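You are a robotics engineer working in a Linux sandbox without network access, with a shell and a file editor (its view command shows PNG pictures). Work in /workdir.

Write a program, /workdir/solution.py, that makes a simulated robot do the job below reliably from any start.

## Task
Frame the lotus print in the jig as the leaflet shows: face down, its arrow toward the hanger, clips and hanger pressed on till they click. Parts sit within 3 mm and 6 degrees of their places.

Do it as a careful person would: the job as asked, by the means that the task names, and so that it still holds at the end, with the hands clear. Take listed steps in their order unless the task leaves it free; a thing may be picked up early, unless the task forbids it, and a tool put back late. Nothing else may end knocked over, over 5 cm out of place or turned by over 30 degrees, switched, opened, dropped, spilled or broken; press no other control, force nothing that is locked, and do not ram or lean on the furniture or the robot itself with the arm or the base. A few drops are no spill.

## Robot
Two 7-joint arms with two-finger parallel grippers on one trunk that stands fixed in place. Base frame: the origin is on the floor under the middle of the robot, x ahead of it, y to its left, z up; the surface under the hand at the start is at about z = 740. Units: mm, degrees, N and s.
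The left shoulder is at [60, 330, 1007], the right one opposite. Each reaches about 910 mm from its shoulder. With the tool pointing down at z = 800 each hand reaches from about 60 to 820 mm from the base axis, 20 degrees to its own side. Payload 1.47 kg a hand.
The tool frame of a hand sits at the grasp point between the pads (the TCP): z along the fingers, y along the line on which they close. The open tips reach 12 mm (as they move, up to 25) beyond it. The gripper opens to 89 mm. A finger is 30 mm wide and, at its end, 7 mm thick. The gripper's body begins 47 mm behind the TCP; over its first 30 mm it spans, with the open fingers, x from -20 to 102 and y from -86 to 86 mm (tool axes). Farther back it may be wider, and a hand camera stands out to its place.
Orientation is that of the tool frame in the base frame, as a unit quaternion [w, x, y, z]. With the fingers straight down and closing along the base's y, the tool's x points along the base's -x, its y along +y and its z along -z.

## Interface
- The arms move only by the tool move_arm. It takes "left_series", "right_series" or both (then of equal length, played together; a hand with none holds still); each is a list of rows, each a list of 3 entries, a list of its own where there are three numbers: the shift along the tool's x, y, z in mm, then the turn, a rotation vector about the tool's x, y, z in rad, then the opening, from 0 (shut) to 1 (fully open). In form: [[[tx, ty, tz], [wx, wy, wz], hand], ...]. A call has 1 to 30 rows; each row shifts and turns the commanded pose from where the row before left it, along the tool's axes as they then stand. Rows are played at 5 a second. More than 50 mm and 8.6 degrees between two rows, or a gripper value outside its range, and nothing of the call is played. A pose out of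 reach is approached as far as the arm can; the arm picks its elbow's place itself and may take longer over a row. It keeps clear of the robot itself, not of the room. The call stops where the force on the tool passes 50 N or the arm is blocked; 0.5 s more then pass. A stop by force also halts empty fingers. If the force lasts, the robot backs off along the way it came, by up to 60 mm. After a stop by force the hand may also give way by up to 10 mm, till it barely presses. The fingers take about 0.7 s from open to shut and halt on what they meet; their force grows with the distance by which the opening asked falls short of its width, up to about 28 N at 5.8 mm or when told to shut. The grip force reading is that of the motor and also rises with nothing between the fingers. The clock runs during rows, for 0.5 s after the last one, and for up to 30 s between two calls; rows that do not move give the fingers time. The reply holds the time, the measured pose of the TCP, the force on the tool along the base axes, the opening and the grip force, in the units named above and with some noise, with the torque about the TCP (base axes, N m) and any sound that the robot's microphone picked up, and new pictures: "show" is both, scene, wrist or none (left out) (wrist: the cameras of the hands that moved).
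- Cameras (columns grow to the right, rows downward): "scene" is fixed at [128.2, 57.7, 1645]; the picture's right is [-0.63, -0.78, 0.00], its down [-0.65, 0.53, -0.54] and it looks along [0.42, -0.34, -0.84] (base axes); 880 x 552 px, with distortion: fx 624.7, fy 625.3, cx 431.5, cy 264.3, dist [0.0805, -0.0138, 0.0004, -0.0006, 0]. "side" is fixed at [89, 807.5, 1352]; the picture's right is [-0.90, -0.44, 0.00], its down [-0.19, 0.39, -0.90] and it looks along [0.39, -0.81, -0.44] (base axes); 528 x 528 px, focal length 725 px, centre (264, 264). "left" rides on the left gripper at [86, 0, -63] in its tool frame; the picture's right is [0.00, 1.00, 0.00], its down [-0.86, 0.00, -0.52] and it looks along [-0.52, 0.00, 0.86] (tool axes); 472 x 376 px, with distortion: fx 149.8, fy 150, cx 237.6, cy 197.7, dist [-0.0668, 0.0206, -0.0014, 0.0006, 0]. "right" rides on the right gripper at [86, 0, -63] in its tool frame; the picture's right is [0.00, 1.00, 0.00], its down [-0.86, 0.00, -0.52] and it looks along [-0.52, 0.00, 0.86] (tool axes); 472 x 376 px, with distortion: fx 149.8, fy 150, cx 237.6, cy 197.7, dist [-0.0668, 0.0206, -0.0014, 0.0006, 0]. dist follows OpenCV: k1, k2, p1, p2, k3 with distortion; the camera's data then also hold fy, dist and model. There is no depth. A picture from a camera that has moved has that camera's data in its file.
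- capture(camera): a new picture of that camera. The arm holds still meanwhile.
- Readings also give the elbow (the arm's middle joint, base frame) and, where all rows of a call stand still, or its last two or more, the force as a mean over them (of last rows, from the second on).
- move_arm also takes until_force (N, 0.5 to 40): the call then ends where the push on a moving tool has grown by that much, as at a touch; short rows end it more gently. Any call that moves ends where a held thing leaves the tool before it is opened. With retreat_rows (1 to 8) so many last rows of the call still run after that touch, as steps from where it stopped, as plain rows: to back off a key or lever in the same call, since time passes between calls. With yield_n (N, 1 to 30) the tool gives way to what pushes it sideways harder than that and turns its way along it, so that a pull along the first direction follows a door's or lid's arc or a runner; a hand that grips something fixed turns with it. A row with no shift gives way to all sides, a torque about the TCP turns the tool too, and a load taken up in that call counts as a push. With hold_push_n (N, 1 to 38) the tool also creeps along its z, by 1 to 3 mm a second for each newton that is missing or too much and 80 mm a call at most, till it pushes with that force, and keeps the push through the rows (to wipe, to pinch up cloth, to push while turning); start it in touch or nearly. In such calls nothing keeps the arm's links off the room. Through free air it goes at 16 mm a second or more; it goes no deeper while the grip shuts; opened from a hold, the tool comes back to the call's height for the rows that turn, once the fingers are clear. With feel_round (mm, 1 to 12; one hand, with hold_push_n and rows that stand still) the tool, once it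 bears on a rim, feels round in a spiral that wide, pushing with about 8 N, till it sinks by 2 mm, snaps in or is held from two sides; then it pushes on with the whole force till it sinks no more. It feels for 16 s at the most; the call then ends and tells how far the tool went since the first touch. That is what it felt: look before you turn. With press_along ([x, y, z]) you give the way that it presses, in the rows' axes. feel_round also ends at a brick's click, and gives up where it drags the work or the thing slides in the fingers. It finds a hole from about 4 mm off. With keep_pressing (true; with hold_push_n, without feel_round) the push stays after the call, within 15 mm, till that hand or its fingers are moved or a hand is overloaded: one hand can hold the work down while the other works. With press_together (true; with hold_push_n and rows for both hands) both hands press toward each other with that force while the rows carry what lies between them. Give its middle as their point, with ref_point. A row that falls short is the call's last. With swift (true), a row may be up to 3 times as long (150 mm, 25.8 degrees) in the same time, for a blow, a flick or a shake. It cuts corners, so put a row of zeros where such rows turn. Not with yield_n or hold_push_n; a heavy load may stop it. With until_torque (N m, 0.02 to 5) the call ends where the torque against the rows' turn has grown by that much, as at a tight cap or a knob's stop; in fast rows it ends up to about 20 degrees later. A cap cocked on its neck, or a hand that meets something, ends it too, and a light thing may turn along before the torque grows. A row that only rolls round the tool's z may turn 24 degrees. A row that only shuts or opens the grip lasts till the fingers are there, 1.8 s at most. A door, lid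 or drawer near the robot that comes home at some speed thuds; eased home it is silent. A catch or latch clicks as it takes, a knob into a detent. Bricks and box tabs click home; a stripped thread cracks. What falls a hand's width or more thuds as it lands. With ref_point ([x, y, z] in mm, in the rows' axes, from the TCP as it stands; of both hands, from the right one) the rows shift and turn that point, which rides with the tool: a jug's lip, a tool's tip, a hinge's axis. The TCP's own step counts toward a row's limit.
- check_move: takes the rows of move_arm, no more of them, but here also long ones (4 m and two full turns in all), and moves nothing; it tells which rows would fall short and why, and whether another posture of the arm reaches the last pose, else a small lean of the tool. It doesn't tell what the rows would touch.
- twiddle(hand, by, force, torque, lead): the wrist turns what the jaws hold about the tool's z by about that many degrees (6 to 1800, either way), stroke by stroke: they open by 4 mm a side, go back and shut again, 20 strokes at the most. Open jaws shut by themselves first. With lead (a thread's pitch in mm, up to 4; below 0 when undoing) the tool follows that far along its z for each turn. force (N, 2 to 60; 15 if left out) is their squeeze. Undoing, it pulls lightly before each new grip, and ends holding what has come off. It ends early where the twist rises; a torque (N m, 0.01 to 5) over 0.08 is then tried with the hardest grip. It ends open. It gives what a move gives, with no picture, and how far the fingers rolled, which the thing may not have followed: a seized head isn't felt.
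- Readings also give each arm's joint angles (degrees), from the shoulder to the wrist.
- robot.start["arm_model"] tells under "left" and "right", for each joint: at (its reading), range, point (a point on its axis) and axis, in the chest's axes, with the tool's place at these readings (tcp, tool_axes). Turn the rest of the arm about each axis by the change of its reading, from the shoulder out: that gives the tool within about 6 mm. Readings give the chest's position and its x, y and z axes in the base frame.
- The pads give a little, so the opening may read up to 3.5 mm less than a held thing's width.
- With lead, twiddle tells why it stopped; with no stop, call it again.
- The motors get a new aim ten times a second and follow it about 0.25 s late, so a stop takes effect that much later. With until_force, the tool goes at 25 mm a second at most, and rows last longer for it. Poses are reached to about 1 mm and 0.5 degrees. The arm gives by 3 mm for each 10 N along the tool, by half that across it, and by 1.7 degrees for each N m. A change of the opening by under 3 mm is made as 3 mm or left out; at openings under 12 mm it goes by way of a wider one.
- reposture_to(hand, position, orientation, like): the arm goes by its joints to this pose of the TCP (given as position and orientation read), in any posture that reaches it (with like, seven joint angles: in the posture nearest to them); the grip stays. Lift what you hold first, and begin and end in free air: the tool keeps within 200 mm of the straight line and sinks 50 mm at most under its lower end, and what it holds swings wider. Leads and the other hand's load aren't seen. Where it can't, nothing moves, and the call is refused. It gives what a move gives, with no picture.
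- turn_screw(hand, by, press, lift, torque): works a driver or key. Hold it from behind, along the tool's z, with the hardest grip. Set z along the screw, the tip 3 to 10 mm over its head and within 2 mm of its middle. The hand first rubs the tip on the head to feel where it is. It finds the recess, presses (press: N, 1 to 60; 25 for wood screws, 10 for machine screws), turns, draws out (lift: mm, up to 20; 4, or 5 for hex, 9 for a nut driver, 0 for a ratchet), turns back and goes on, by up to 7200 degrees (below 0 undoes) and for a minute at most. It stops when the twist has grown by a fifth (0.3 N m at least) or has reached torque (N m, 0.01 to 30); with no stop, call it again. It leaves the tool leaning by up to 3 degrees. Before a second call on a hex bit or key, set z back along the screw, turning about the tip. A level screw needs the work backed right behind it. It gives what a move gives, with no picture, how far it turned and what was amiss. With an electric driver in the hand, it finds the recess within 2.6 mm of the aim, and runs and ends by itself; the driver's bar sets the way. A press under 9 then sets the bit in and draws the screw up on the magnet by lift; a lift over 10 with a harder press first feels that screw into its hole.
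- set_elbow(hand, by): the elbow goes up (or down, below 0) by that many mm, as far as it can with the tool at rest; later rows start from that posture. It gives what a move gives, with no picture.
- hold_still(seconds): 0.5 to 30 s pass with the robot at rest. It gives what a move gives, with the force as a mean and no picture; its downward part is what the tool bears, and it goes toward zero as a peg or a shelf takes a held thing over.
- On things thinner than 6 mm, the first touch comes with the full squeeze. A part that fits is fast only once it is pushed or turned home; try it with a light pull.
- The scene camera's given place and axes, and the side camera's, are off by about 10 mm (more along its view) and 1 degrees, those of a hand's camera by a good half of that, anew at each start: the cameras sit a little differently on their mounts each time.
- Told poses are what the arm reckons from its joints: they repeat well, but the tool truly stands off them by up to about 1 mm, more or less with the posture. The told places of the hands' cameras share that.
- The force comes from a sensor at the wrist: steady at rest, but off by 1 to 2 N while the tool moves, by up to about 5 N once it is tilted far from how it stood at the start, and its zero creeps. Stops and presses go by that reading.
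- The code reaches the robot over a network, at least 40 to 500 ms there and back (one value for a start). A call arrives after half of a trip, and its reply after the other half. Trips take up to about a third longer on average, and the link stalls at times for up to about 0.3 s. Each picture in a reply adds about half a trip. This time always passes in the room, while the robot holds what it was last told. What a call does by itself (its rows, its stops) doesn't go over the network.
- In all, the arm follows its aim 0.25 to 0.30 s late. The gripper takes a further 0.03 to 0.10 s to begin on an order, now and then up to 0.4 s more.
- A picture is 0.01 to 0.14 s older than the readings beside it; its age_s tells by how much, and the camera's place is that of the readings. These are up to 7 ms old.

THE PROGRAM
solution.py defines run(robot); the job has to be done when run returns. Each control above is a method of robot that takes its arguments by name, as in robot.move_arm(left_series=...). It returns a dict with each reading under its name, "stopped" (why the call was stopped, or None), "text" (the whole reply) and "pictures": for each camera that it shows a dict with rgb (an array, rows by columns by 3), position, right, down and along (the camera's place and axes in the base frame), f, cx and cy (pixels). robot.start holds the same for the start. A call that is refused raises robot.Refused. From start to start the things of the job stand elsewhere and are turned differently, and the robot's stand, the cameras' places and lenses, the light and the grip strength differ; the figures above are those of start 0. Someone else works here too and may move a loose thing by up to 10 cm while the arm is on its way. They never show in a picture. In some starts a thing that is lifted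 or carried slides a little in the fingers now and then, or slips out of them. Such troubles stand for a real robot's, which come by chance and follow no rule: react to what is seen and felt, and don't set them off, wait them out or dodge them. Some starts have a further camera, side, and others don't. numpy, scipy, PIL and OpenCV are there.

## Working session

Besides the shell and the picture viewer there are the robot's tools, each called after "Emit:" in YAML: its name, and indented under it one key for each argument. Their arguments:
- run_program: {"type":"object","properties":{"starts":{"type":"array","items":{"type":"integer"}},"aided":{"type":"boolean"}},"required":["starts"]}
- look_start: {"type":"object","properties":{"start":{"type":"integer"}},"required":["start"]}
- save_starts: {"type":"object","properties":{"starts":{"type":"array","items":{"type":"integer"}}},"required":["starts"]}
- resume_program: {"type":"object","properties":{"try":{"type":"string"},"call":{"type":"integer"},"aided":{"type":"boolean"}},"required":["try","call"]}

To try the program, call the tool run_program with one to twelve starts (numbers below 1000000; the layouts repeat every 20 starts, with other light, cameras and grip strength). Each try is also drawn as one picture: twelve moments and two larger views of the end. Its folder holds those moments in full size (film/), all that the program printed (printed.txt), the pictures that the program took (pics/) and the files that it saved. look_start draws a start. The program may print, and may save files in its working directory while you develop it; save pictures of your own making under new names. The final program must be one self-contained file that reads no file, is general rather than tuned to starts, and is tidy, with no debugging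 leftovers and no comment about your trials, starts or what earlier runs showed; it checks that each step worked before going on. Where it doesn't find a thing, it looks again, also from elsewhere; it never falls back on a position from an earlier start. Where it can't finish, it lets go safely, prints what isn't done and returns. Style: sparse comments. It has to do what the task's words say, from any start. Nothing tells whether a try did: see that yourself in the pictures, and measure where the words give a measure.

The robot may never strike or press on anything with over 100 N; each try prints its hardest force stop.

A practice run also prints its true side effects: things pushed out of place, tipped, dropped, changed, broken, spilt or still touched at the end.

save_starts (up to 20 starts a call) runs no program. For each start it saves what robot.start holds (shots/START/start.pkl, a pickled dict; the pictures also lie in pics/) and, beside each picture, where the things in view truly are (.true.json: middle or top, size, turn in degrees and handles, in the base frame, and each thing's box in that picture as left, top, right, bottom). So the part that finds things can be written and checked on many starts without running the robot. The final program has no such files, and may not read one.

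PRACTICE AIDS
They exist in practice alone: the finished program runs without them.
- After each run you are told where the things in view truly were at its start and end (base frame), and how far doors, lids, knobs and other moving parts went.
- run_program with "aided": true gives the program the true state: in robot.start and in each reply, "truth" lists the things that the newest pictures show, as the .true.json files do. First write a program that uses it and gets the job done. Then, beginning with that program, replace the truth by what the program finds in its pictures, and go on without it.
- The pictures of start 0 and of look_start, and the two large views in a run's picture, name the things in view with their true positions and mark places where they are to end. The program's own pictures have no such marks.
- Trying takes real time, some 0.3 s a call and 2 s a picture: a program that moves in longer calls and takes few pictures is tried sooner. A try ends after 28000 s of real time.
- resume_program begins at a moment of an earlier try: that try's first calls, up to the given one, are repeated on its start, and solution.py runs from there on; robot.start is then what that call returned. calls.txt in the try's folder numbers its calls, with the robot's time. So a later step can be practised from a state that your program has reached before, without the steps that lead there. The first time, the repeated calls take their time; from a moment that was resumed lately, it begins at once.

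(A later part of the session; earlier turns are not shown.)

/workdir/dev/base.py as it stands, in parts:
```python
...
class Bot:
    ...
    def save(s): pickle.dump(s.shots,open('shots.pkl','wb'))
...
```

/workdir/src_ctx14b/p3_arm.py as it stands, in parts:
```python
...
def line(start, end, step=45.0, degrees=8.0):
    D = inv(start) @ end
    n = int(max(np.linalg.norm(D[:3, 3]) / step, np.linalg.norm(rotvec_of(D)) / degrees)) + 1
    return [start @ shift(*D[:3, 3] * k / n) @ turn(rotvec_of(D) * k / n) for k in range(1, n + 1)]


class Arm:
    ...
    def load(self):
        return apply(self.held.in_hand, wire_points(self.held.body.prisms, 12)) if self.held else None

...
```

View /workdir/runs/033_start154/film.png

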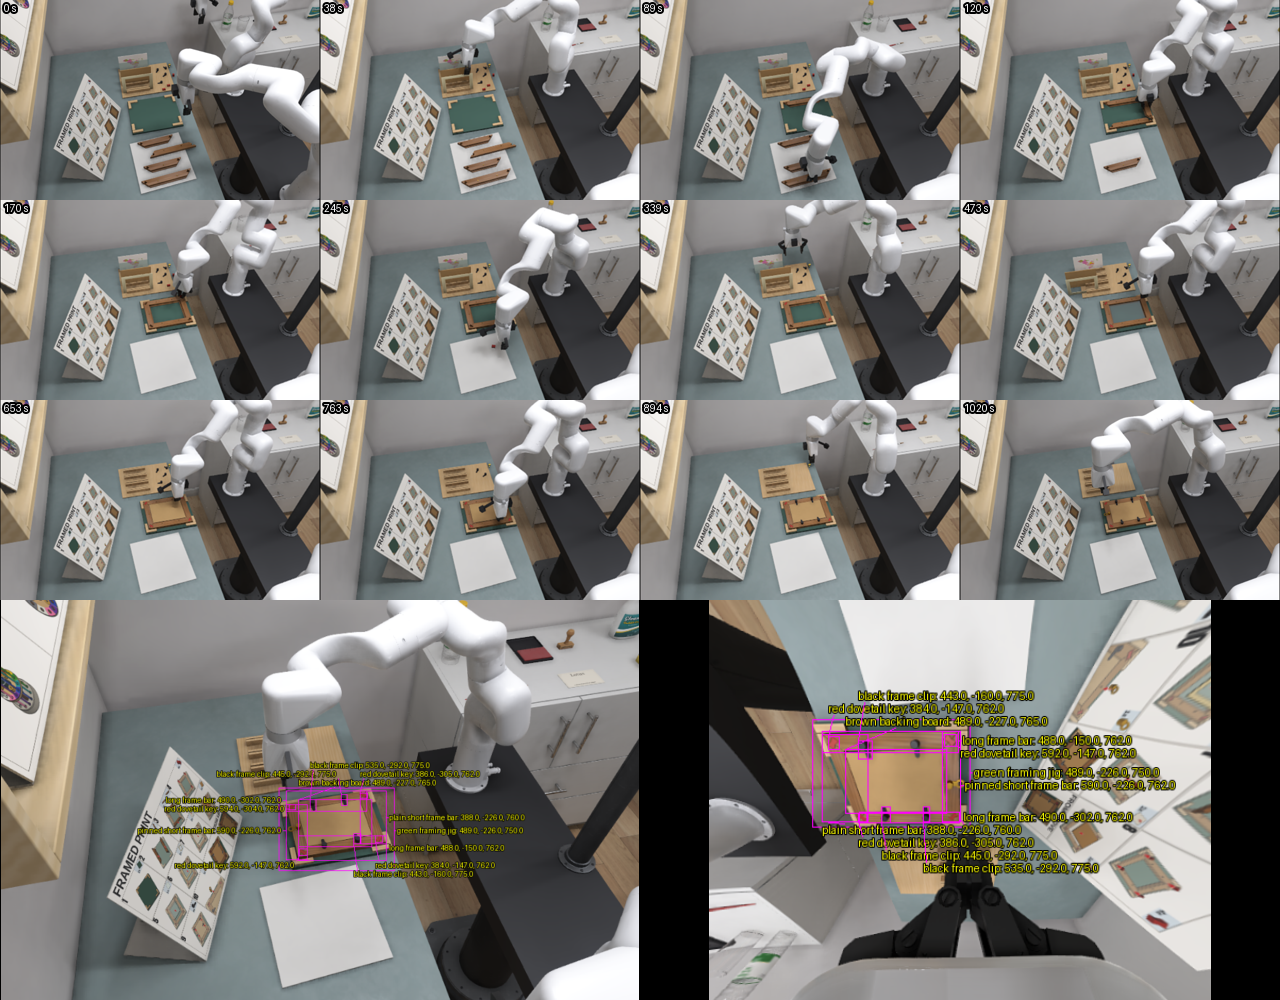

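View /workdir/runs/033_start168/film.png

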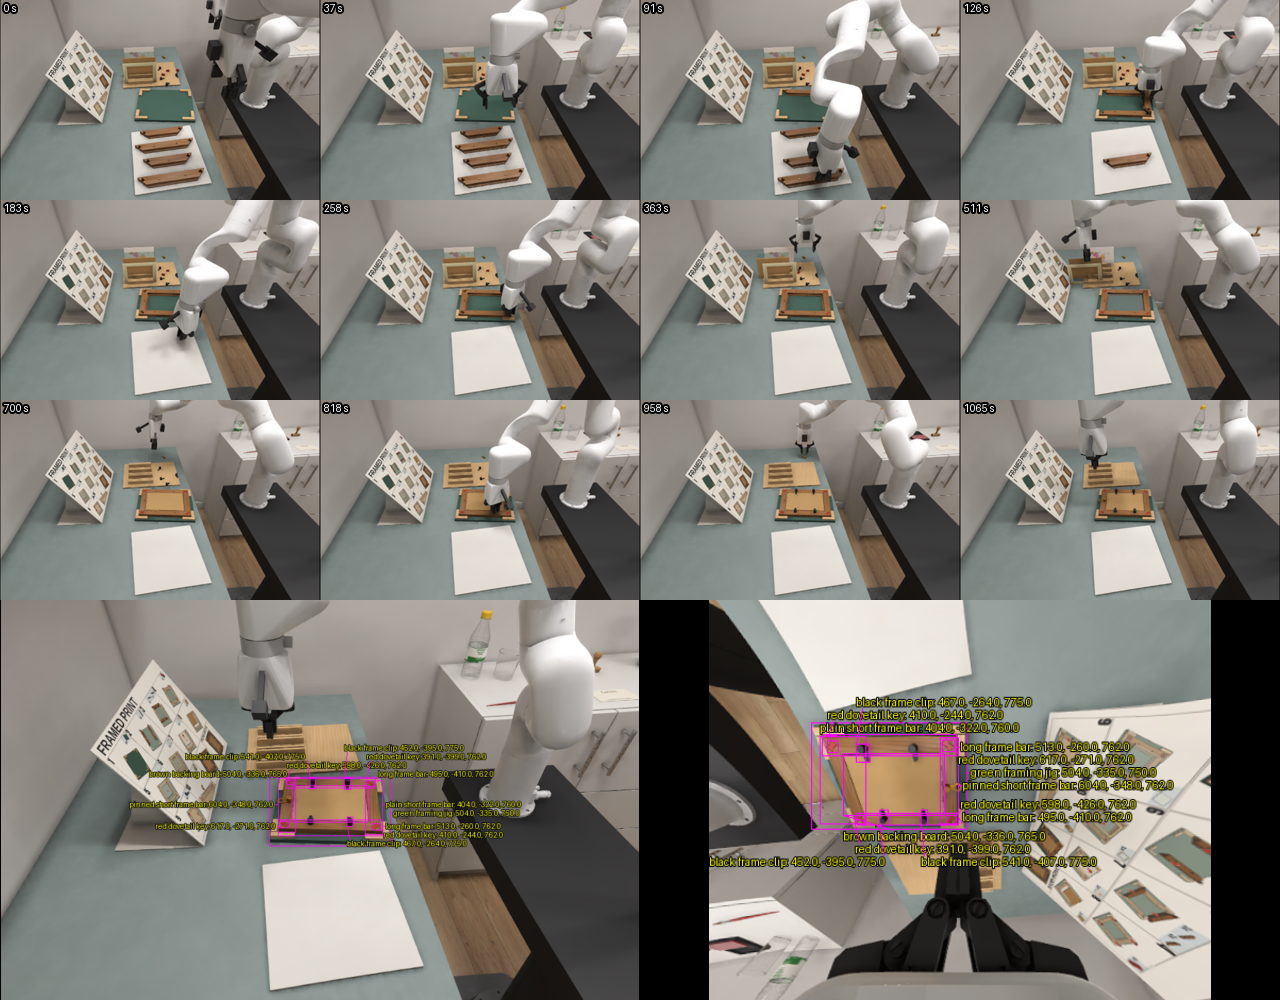

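```bash
cd /workdir && for s in 151 154 168; do echo "== $s"; ls runs/033_start$s/film; ls runs/033_start$s/pics | grep -v json | sort -n | head -14; ls runs/033_start$s/pics | grep scene | grep -v json | sort -n; head -c 1500 runs/033_start$s/calls.txt; done
```

```text
== 151
00_0s.png
01_38s.png
02_81s.png
03_105s.png
04_159s.png
05_228s.png
06_326s.png
07_456s.png
08_627s.png
09_739s.png
10_865s.png
11_998s.png
000_left.png
000_right.png
000_scene.png
000_side.png
002_right.png
004_right.png
005_right.png
006_right.png
008_right.png
009_right.png
016_right.png
017_right.png
018_right.png
021_right.png
000_scene.png
1 3.2 s move_arm
2 6.5 s move_arm
3 8.4 s move_arm
4 10.3 s move_arm
5 12.2 s move_arm
6 15.2 s move_arm
7 17.1 s move_arm
8 20.2 s move_arm
9 23.4 s move_arm
10 24.5 s move_arm
11 25.4 s move_arm
12 27.2 s move_arm
13 28.9 s move_arm
14 31.7 s move_arm
15 33.1 s set_elbow
16 35.0 s move_arm
17 38.2 s move_arm
18 39.6 s move_arm
19 40.9 s move_arm
20 42.4 s move_arm
21 43.7 s move_arm
22 45.8 s move_arm
23 47.8 s move_arm
24 49.7 s move_arm
25 62.5 s move_arm
26 65.5 s move_arm
27 66.7 s move_arm
28 70.2 s move_arm
29 72.5 s move_arm
30 75.3 s move_arm
31 76.7 s move_arm
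32 79.4 s move_arm
33 80.6 s move_arm
34 81.8 s move_arm
35 84.6 s move_arm
36 85.8 s move_arm
37 87.0 s move_arm
38 89.9 s move_arm
39 91.9 s move_arm
40 93.1 s move_arm
41 96.4 s move_arm
42 97.7 s move_arm
43 98.6 s move_arm
44 100.8 s move_arm
45 105.3 s move_arm
46 108.3 s move_arm
47 109.5 s move_arm
48 116.2 s move_arm
49 117.5 s move_arm
50 118.9 s move_arm
51 122.2 s move_arm
52 123.5 s move_arm
53 124.3 s move_arm
54 126.6 s move_arm
55 128.9 s move_arm
56 131.9 s move_arm
57 133.1 s move_arm
58 137.4 s move_arm
59 138.7 s move_arm
60 141.5 s move_arm
61 143.4 s move_arm
62 144.7 s move_arm
63 145.6 s move_arm
64 147.4 s move_arm
65 150.5 s move_arm
66 153.4 s move_arm
67 154.9 s move_arm
68 159.2 s move_arm
69 160.5 s move_arm
70 161.8 s move_arm
71 162.9 s move_arm
72 164.3 s move_arm
73 165.4 s move_arm
74 168.4 s move_arm
75 170.0 s move_arm
76 171.3 s move_arm
77 174.7 s move_arm
78 176.0 s mov== 154
00_0s.png
01_38s.png
02_89s.png
03_120s.png
04_170s.png
05_245s.png
06_339s.png
07_473s.png
08_653s.png
09_763s.png
10_894s.png
11_1020s.png
000_left.png
000_right.png
000_scene.png
000_side.png
002_right.png
004_right.png
005_right.png
006_right.png
008_right.png
009_right.png
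015_right.png
017_right.png
018_right.png
021_right.png
000_scene.png
1 3.6 s move_arm
2 6.8 s move_arm
3 8.7 s move_arm
4 10.5 s move_arm
5 12.4 s move_arm
6 15.2 s move_arm
7 17.1 s move_arm
8 20.1 s move_arm
9 23.0 s move_arm
10 24.0 s move_arm
11 24.9 s move_arm
12 26.8 s move_arm
13 28.4 s move_arm
14 31.1 s move_arm
15 32.2 s set_elbow
16 34.0 s move_arm
17 37.0 s move_arm
18 38.2 s move_arm
19 39.5 s move_arm
20 40.7 s move_arm
21 42.2 s move_arm
22 44.2 s move_arm
23 46.1 s move_arm
24 48.0 s move_arm
25 60.8 s move_arm
26 63.5 s move_arm
27 64.8 s move_arm
28 71.5 s move_arm
29 73.7 s move_arm
30 76.3 s move_arm
31 77.6 s move_arm
32 80.8 s move_arm
33 81.9 s move_arm
34 82.8 s move_arm
35 85.0 s move_arm
36 89.4 s move_arm
37 92.0 s move_arm
38 93.2 s move_arm
39 99.9 s move_arm
40 100.8 s move_arm
41 102.2 s move_arm
42 105.3 s move_arm
43 106.5 s move_arm
44 107.3 s move_arm
45 109.5 s move_arm
46 111.7 s move_arm
47 114.6 s move_arm
48 115.8 s move_arm
49 120.4 s move_arm
50 121.7 s move_arm
51 125.0 s move_arm
52 126.2 s move_arm
53 127.2 s move_arm
54 130.9 s move_arm
55 133.9 s move_arm
56 136.6 s move_arm
57 137.8 s move_arm
58 142.2 s move_arm
59 143.5 s move_arm
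60 146.6 s move_arm
61 147.8 s move_arm
62 148.6 s move_arm
63 150.8 s move_arm
64 153.7 s move_arm
65 156.5 s move_arm
66 158.7 s move_arm
67 161.3 s move_arm
68 164.1 s move_arm
69 165.3 s move_arm
70 166.5 s move_arm
71 168.9 s move_arm
72 170.3 s move_arm
73 173.9 s move_arm
74 175.1 s move_arm
75 176.3 s move_arm
76 177.9 s move_arm
77 181.0 s move_arm
78 182.2 s== 168
00_0s.png
01_37s.png
02_91s.png
03_126s.png
04_183s.png
05_258s.png
06_363s.png
07_511s.png
08_700s.png
09_818s.png
10_958s.png
11_1065s.png
000_left.png
000_right.png
000_scene.png
000_side.png
002_right.png
004_right.png
005_right.png
006_right.png
008_right.png
009_right.png
016_right.png
017_right.png
019_right.png
020_right.png
000_scene.png
1 3.3 s move_arm
2 6.8 s move_arm
3 8.7 s move_arm
4 10.9 s move_arm
5 13.1 s move_arm
6 16.2 s move_arm
7 18.4 s move_arm
8 22.0 s move_arm
9 25.2 s move_arm
10 26.4 s move_arm
11 27.5 s move_arm
12 29.5 s move_arm
13 31.4 s move_arm
14 34.5 s move_arm
15 36.6 s move_arm
16 40.2 s move_arm
17 41.8 s move_arm
18 43.4 s move_arm
19 44.9 s move_arm
20 46.5 s move_arm
21 48.9 s move_arm
22 51.0 s move_arm
23 53.2 s move_arm
24 66.3 s move_arm
25 69.5 s move_arm
26 70.9 s move_arm
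27 74.6 s move_arm
28 76.2 s move_arm
29 79.0 s move_arm
30 81.5 s move_arm
31 83.0 s move_arm
32 84.0 s move_arm
33 86.4 s move_arm
34 91.1 s move_arm
35 94.1 s move_arm
36 95.7 s move_arm
37 102.5 s move_arm
38 103.9 s move_arm
39 105.5 s move_arm
40 108.9 s move_arm
41 110.3 s move_arm
42 111.3 s move_arm
43 113.8 s move_arm
44 116.3 s move_arm
45 119.5 s move_arm
46 121.1 s move_arm
47 126.2 s move_arm
48 127.7 s move_arm
49 131.1 s move_arm
50 132.5 s move_arm
51 133.6 s move_arm
52 137.4 s move_arm
53 140.2 s move_arm
54 143.4 s move_arm
55 144.8 s move_arm
56 149.3 s move_arm
57 150.8 s move_arm
58 154.1 s move_arm
59 155.4 s move_arm
60 156.5 s move_arm
61 158.7 s move_arm
62 161.7 s move_arm
63 164.1 s move_arm
64 169.0 s move_arm
65 172.3 s move_arm
66 173.8 s move_arm
67 175.3 s move_arm
68 182.2 s move_arm
69 183.4 s move_arm
70 185.9 s move_arm
71 187.1 s move_arm
72 188.5 s move_arm
73 190.3 s move_arm
74 192.3 s move_arm
75 194.6 s move_arm
76 199.2 s move_arm
77 202.3 s move_arm
78 203.7
```

```bash
cd /workdir && cat runs/033_start154/pics/021_right.json; ls runs/033_start154/pics | grep right.png | sort -n | head -24 | tr '\n' ' '; cat > /tmp/jigmove.py <<'EOF'
import sys, glob, json, os, numpy as np, cv2
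from PIL import Image
rows=[]
for s in (154,151):
    r='/workdir/runs/033_start%d'%s
    fs=sorted(glob.glob(r+'/pics/*_right.png'),key=lambda s:int(os.path.basename(s).split('_')[0]))[:20]
    tiles=[]
    for f in fs:
        c=json.load(open(f[:-4]+'.json'))
        im=np.array(Image.open(f).convert('RGB'))
        ys,xs=np.meshgrid(np.arange(60,-480,-3.0),np.arange(780,300,-3.0))
        P=np.stack([xs,ys,np.full_like(xs,752)],-1)-np.array(c['position'])
        X,Y,Z=P@np.array(c['right']),P@np.array(c['down']),P@np.array(c['along'])
        Z=np.maximum(Z,1e-3); x,y=X/Z,Y/Z; k=c.get('dist',[0]*5); r2=x*x+y*y
        d=1+k[0]*r2+k[1]*r2*r2
        fx=c.get('f',c.get('fx')); u=fx*x*d+c['cx']; v=c.get('fy',fx)*y*d+c['cy']
        u[r2>5]=-1
        t=cv2.remap(im,u.astype('f4'),v.astype('f4'),cv2.INTER_LINEAR)
        for gx in (400,500,600,700): cv2.line(t,(0,int((780-gx)/3)),(6,int((780-gx)/3)),(255,0,0),1)
        cv2.putText(t,'%d c%s camz%d'%(s,os.path.basename(f)[:3],c['position'][2]),(2,12),0,0.42,(255,255,0),1)
        tiles.append(t)
    rows+= [np.concatenate(tiles[i:i+10],1) for i in (0,10)]
Image.fromarray(np.concatenate(rows)).save('/tmp/v.png')
EOF
python3 /tmp/jigmove.py
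```

```text
{"position": [537.1, 60.9, 1032.1], "right": [1.0, 0.0006, 0.0007], "down": [0.0003, -0.9321, 0.3623], "along": [0.0009, -0.3623, -0.9321], "f": 149.8, "cx": 237.6, "cy": 197.7, "fy": 150.0, "dist": [-0.0668, 0.0206, -0.0014, 0.0006, 0], "model": "radial", "age_s": 0.03}000_right.png 002_right.png 004_right.png 005_right.png 006_right.png 008_right.png 009_right.png 015_right.png 017_right.png 018_right.png 021_right.png 022_right.png 023_right.png 025_right.png 026_right.png 027_right.png 028_right.png 030_right.png 031_right.png 032_right.png 036_right.png 038_right.png 039_right.png 046_right.png 
```

View /tmp/v.png

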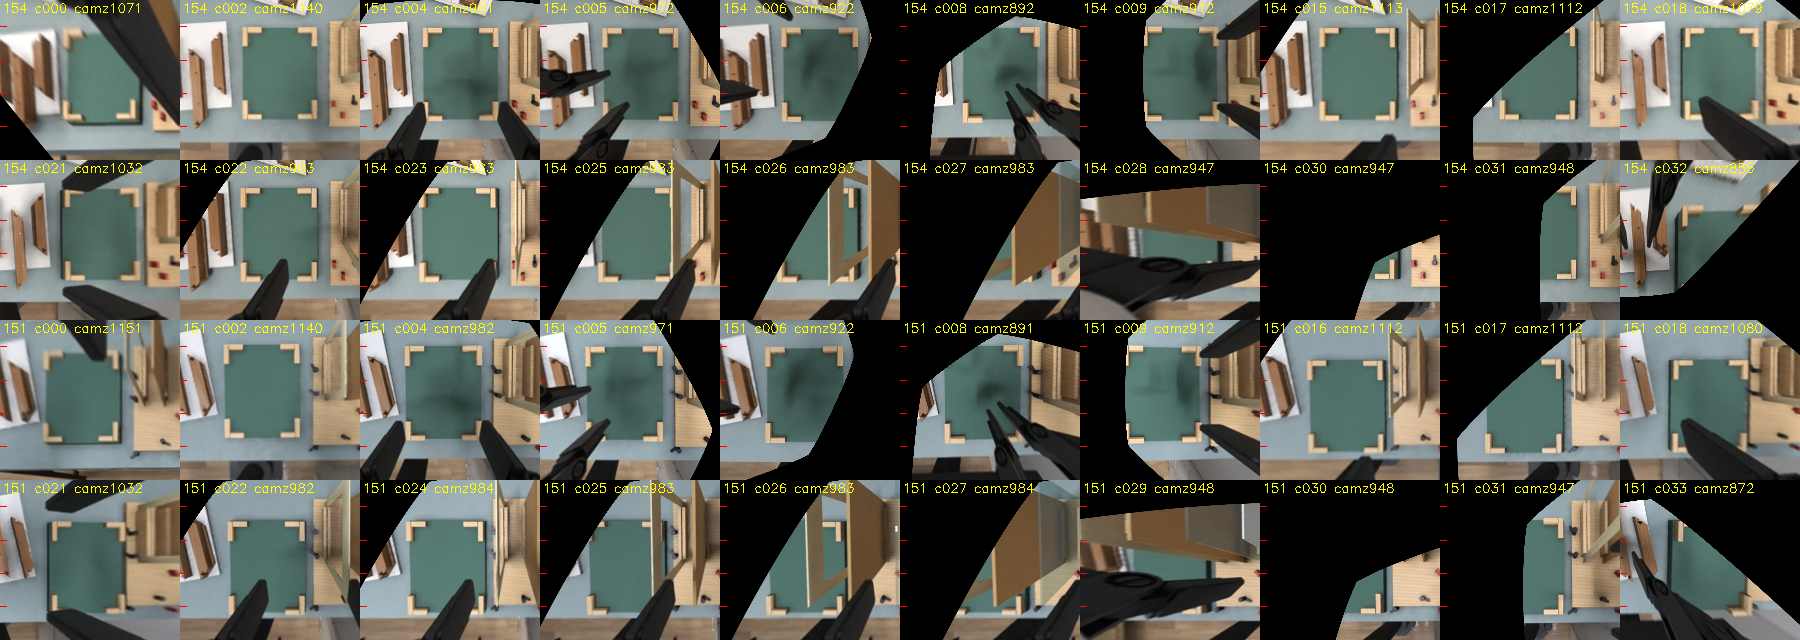

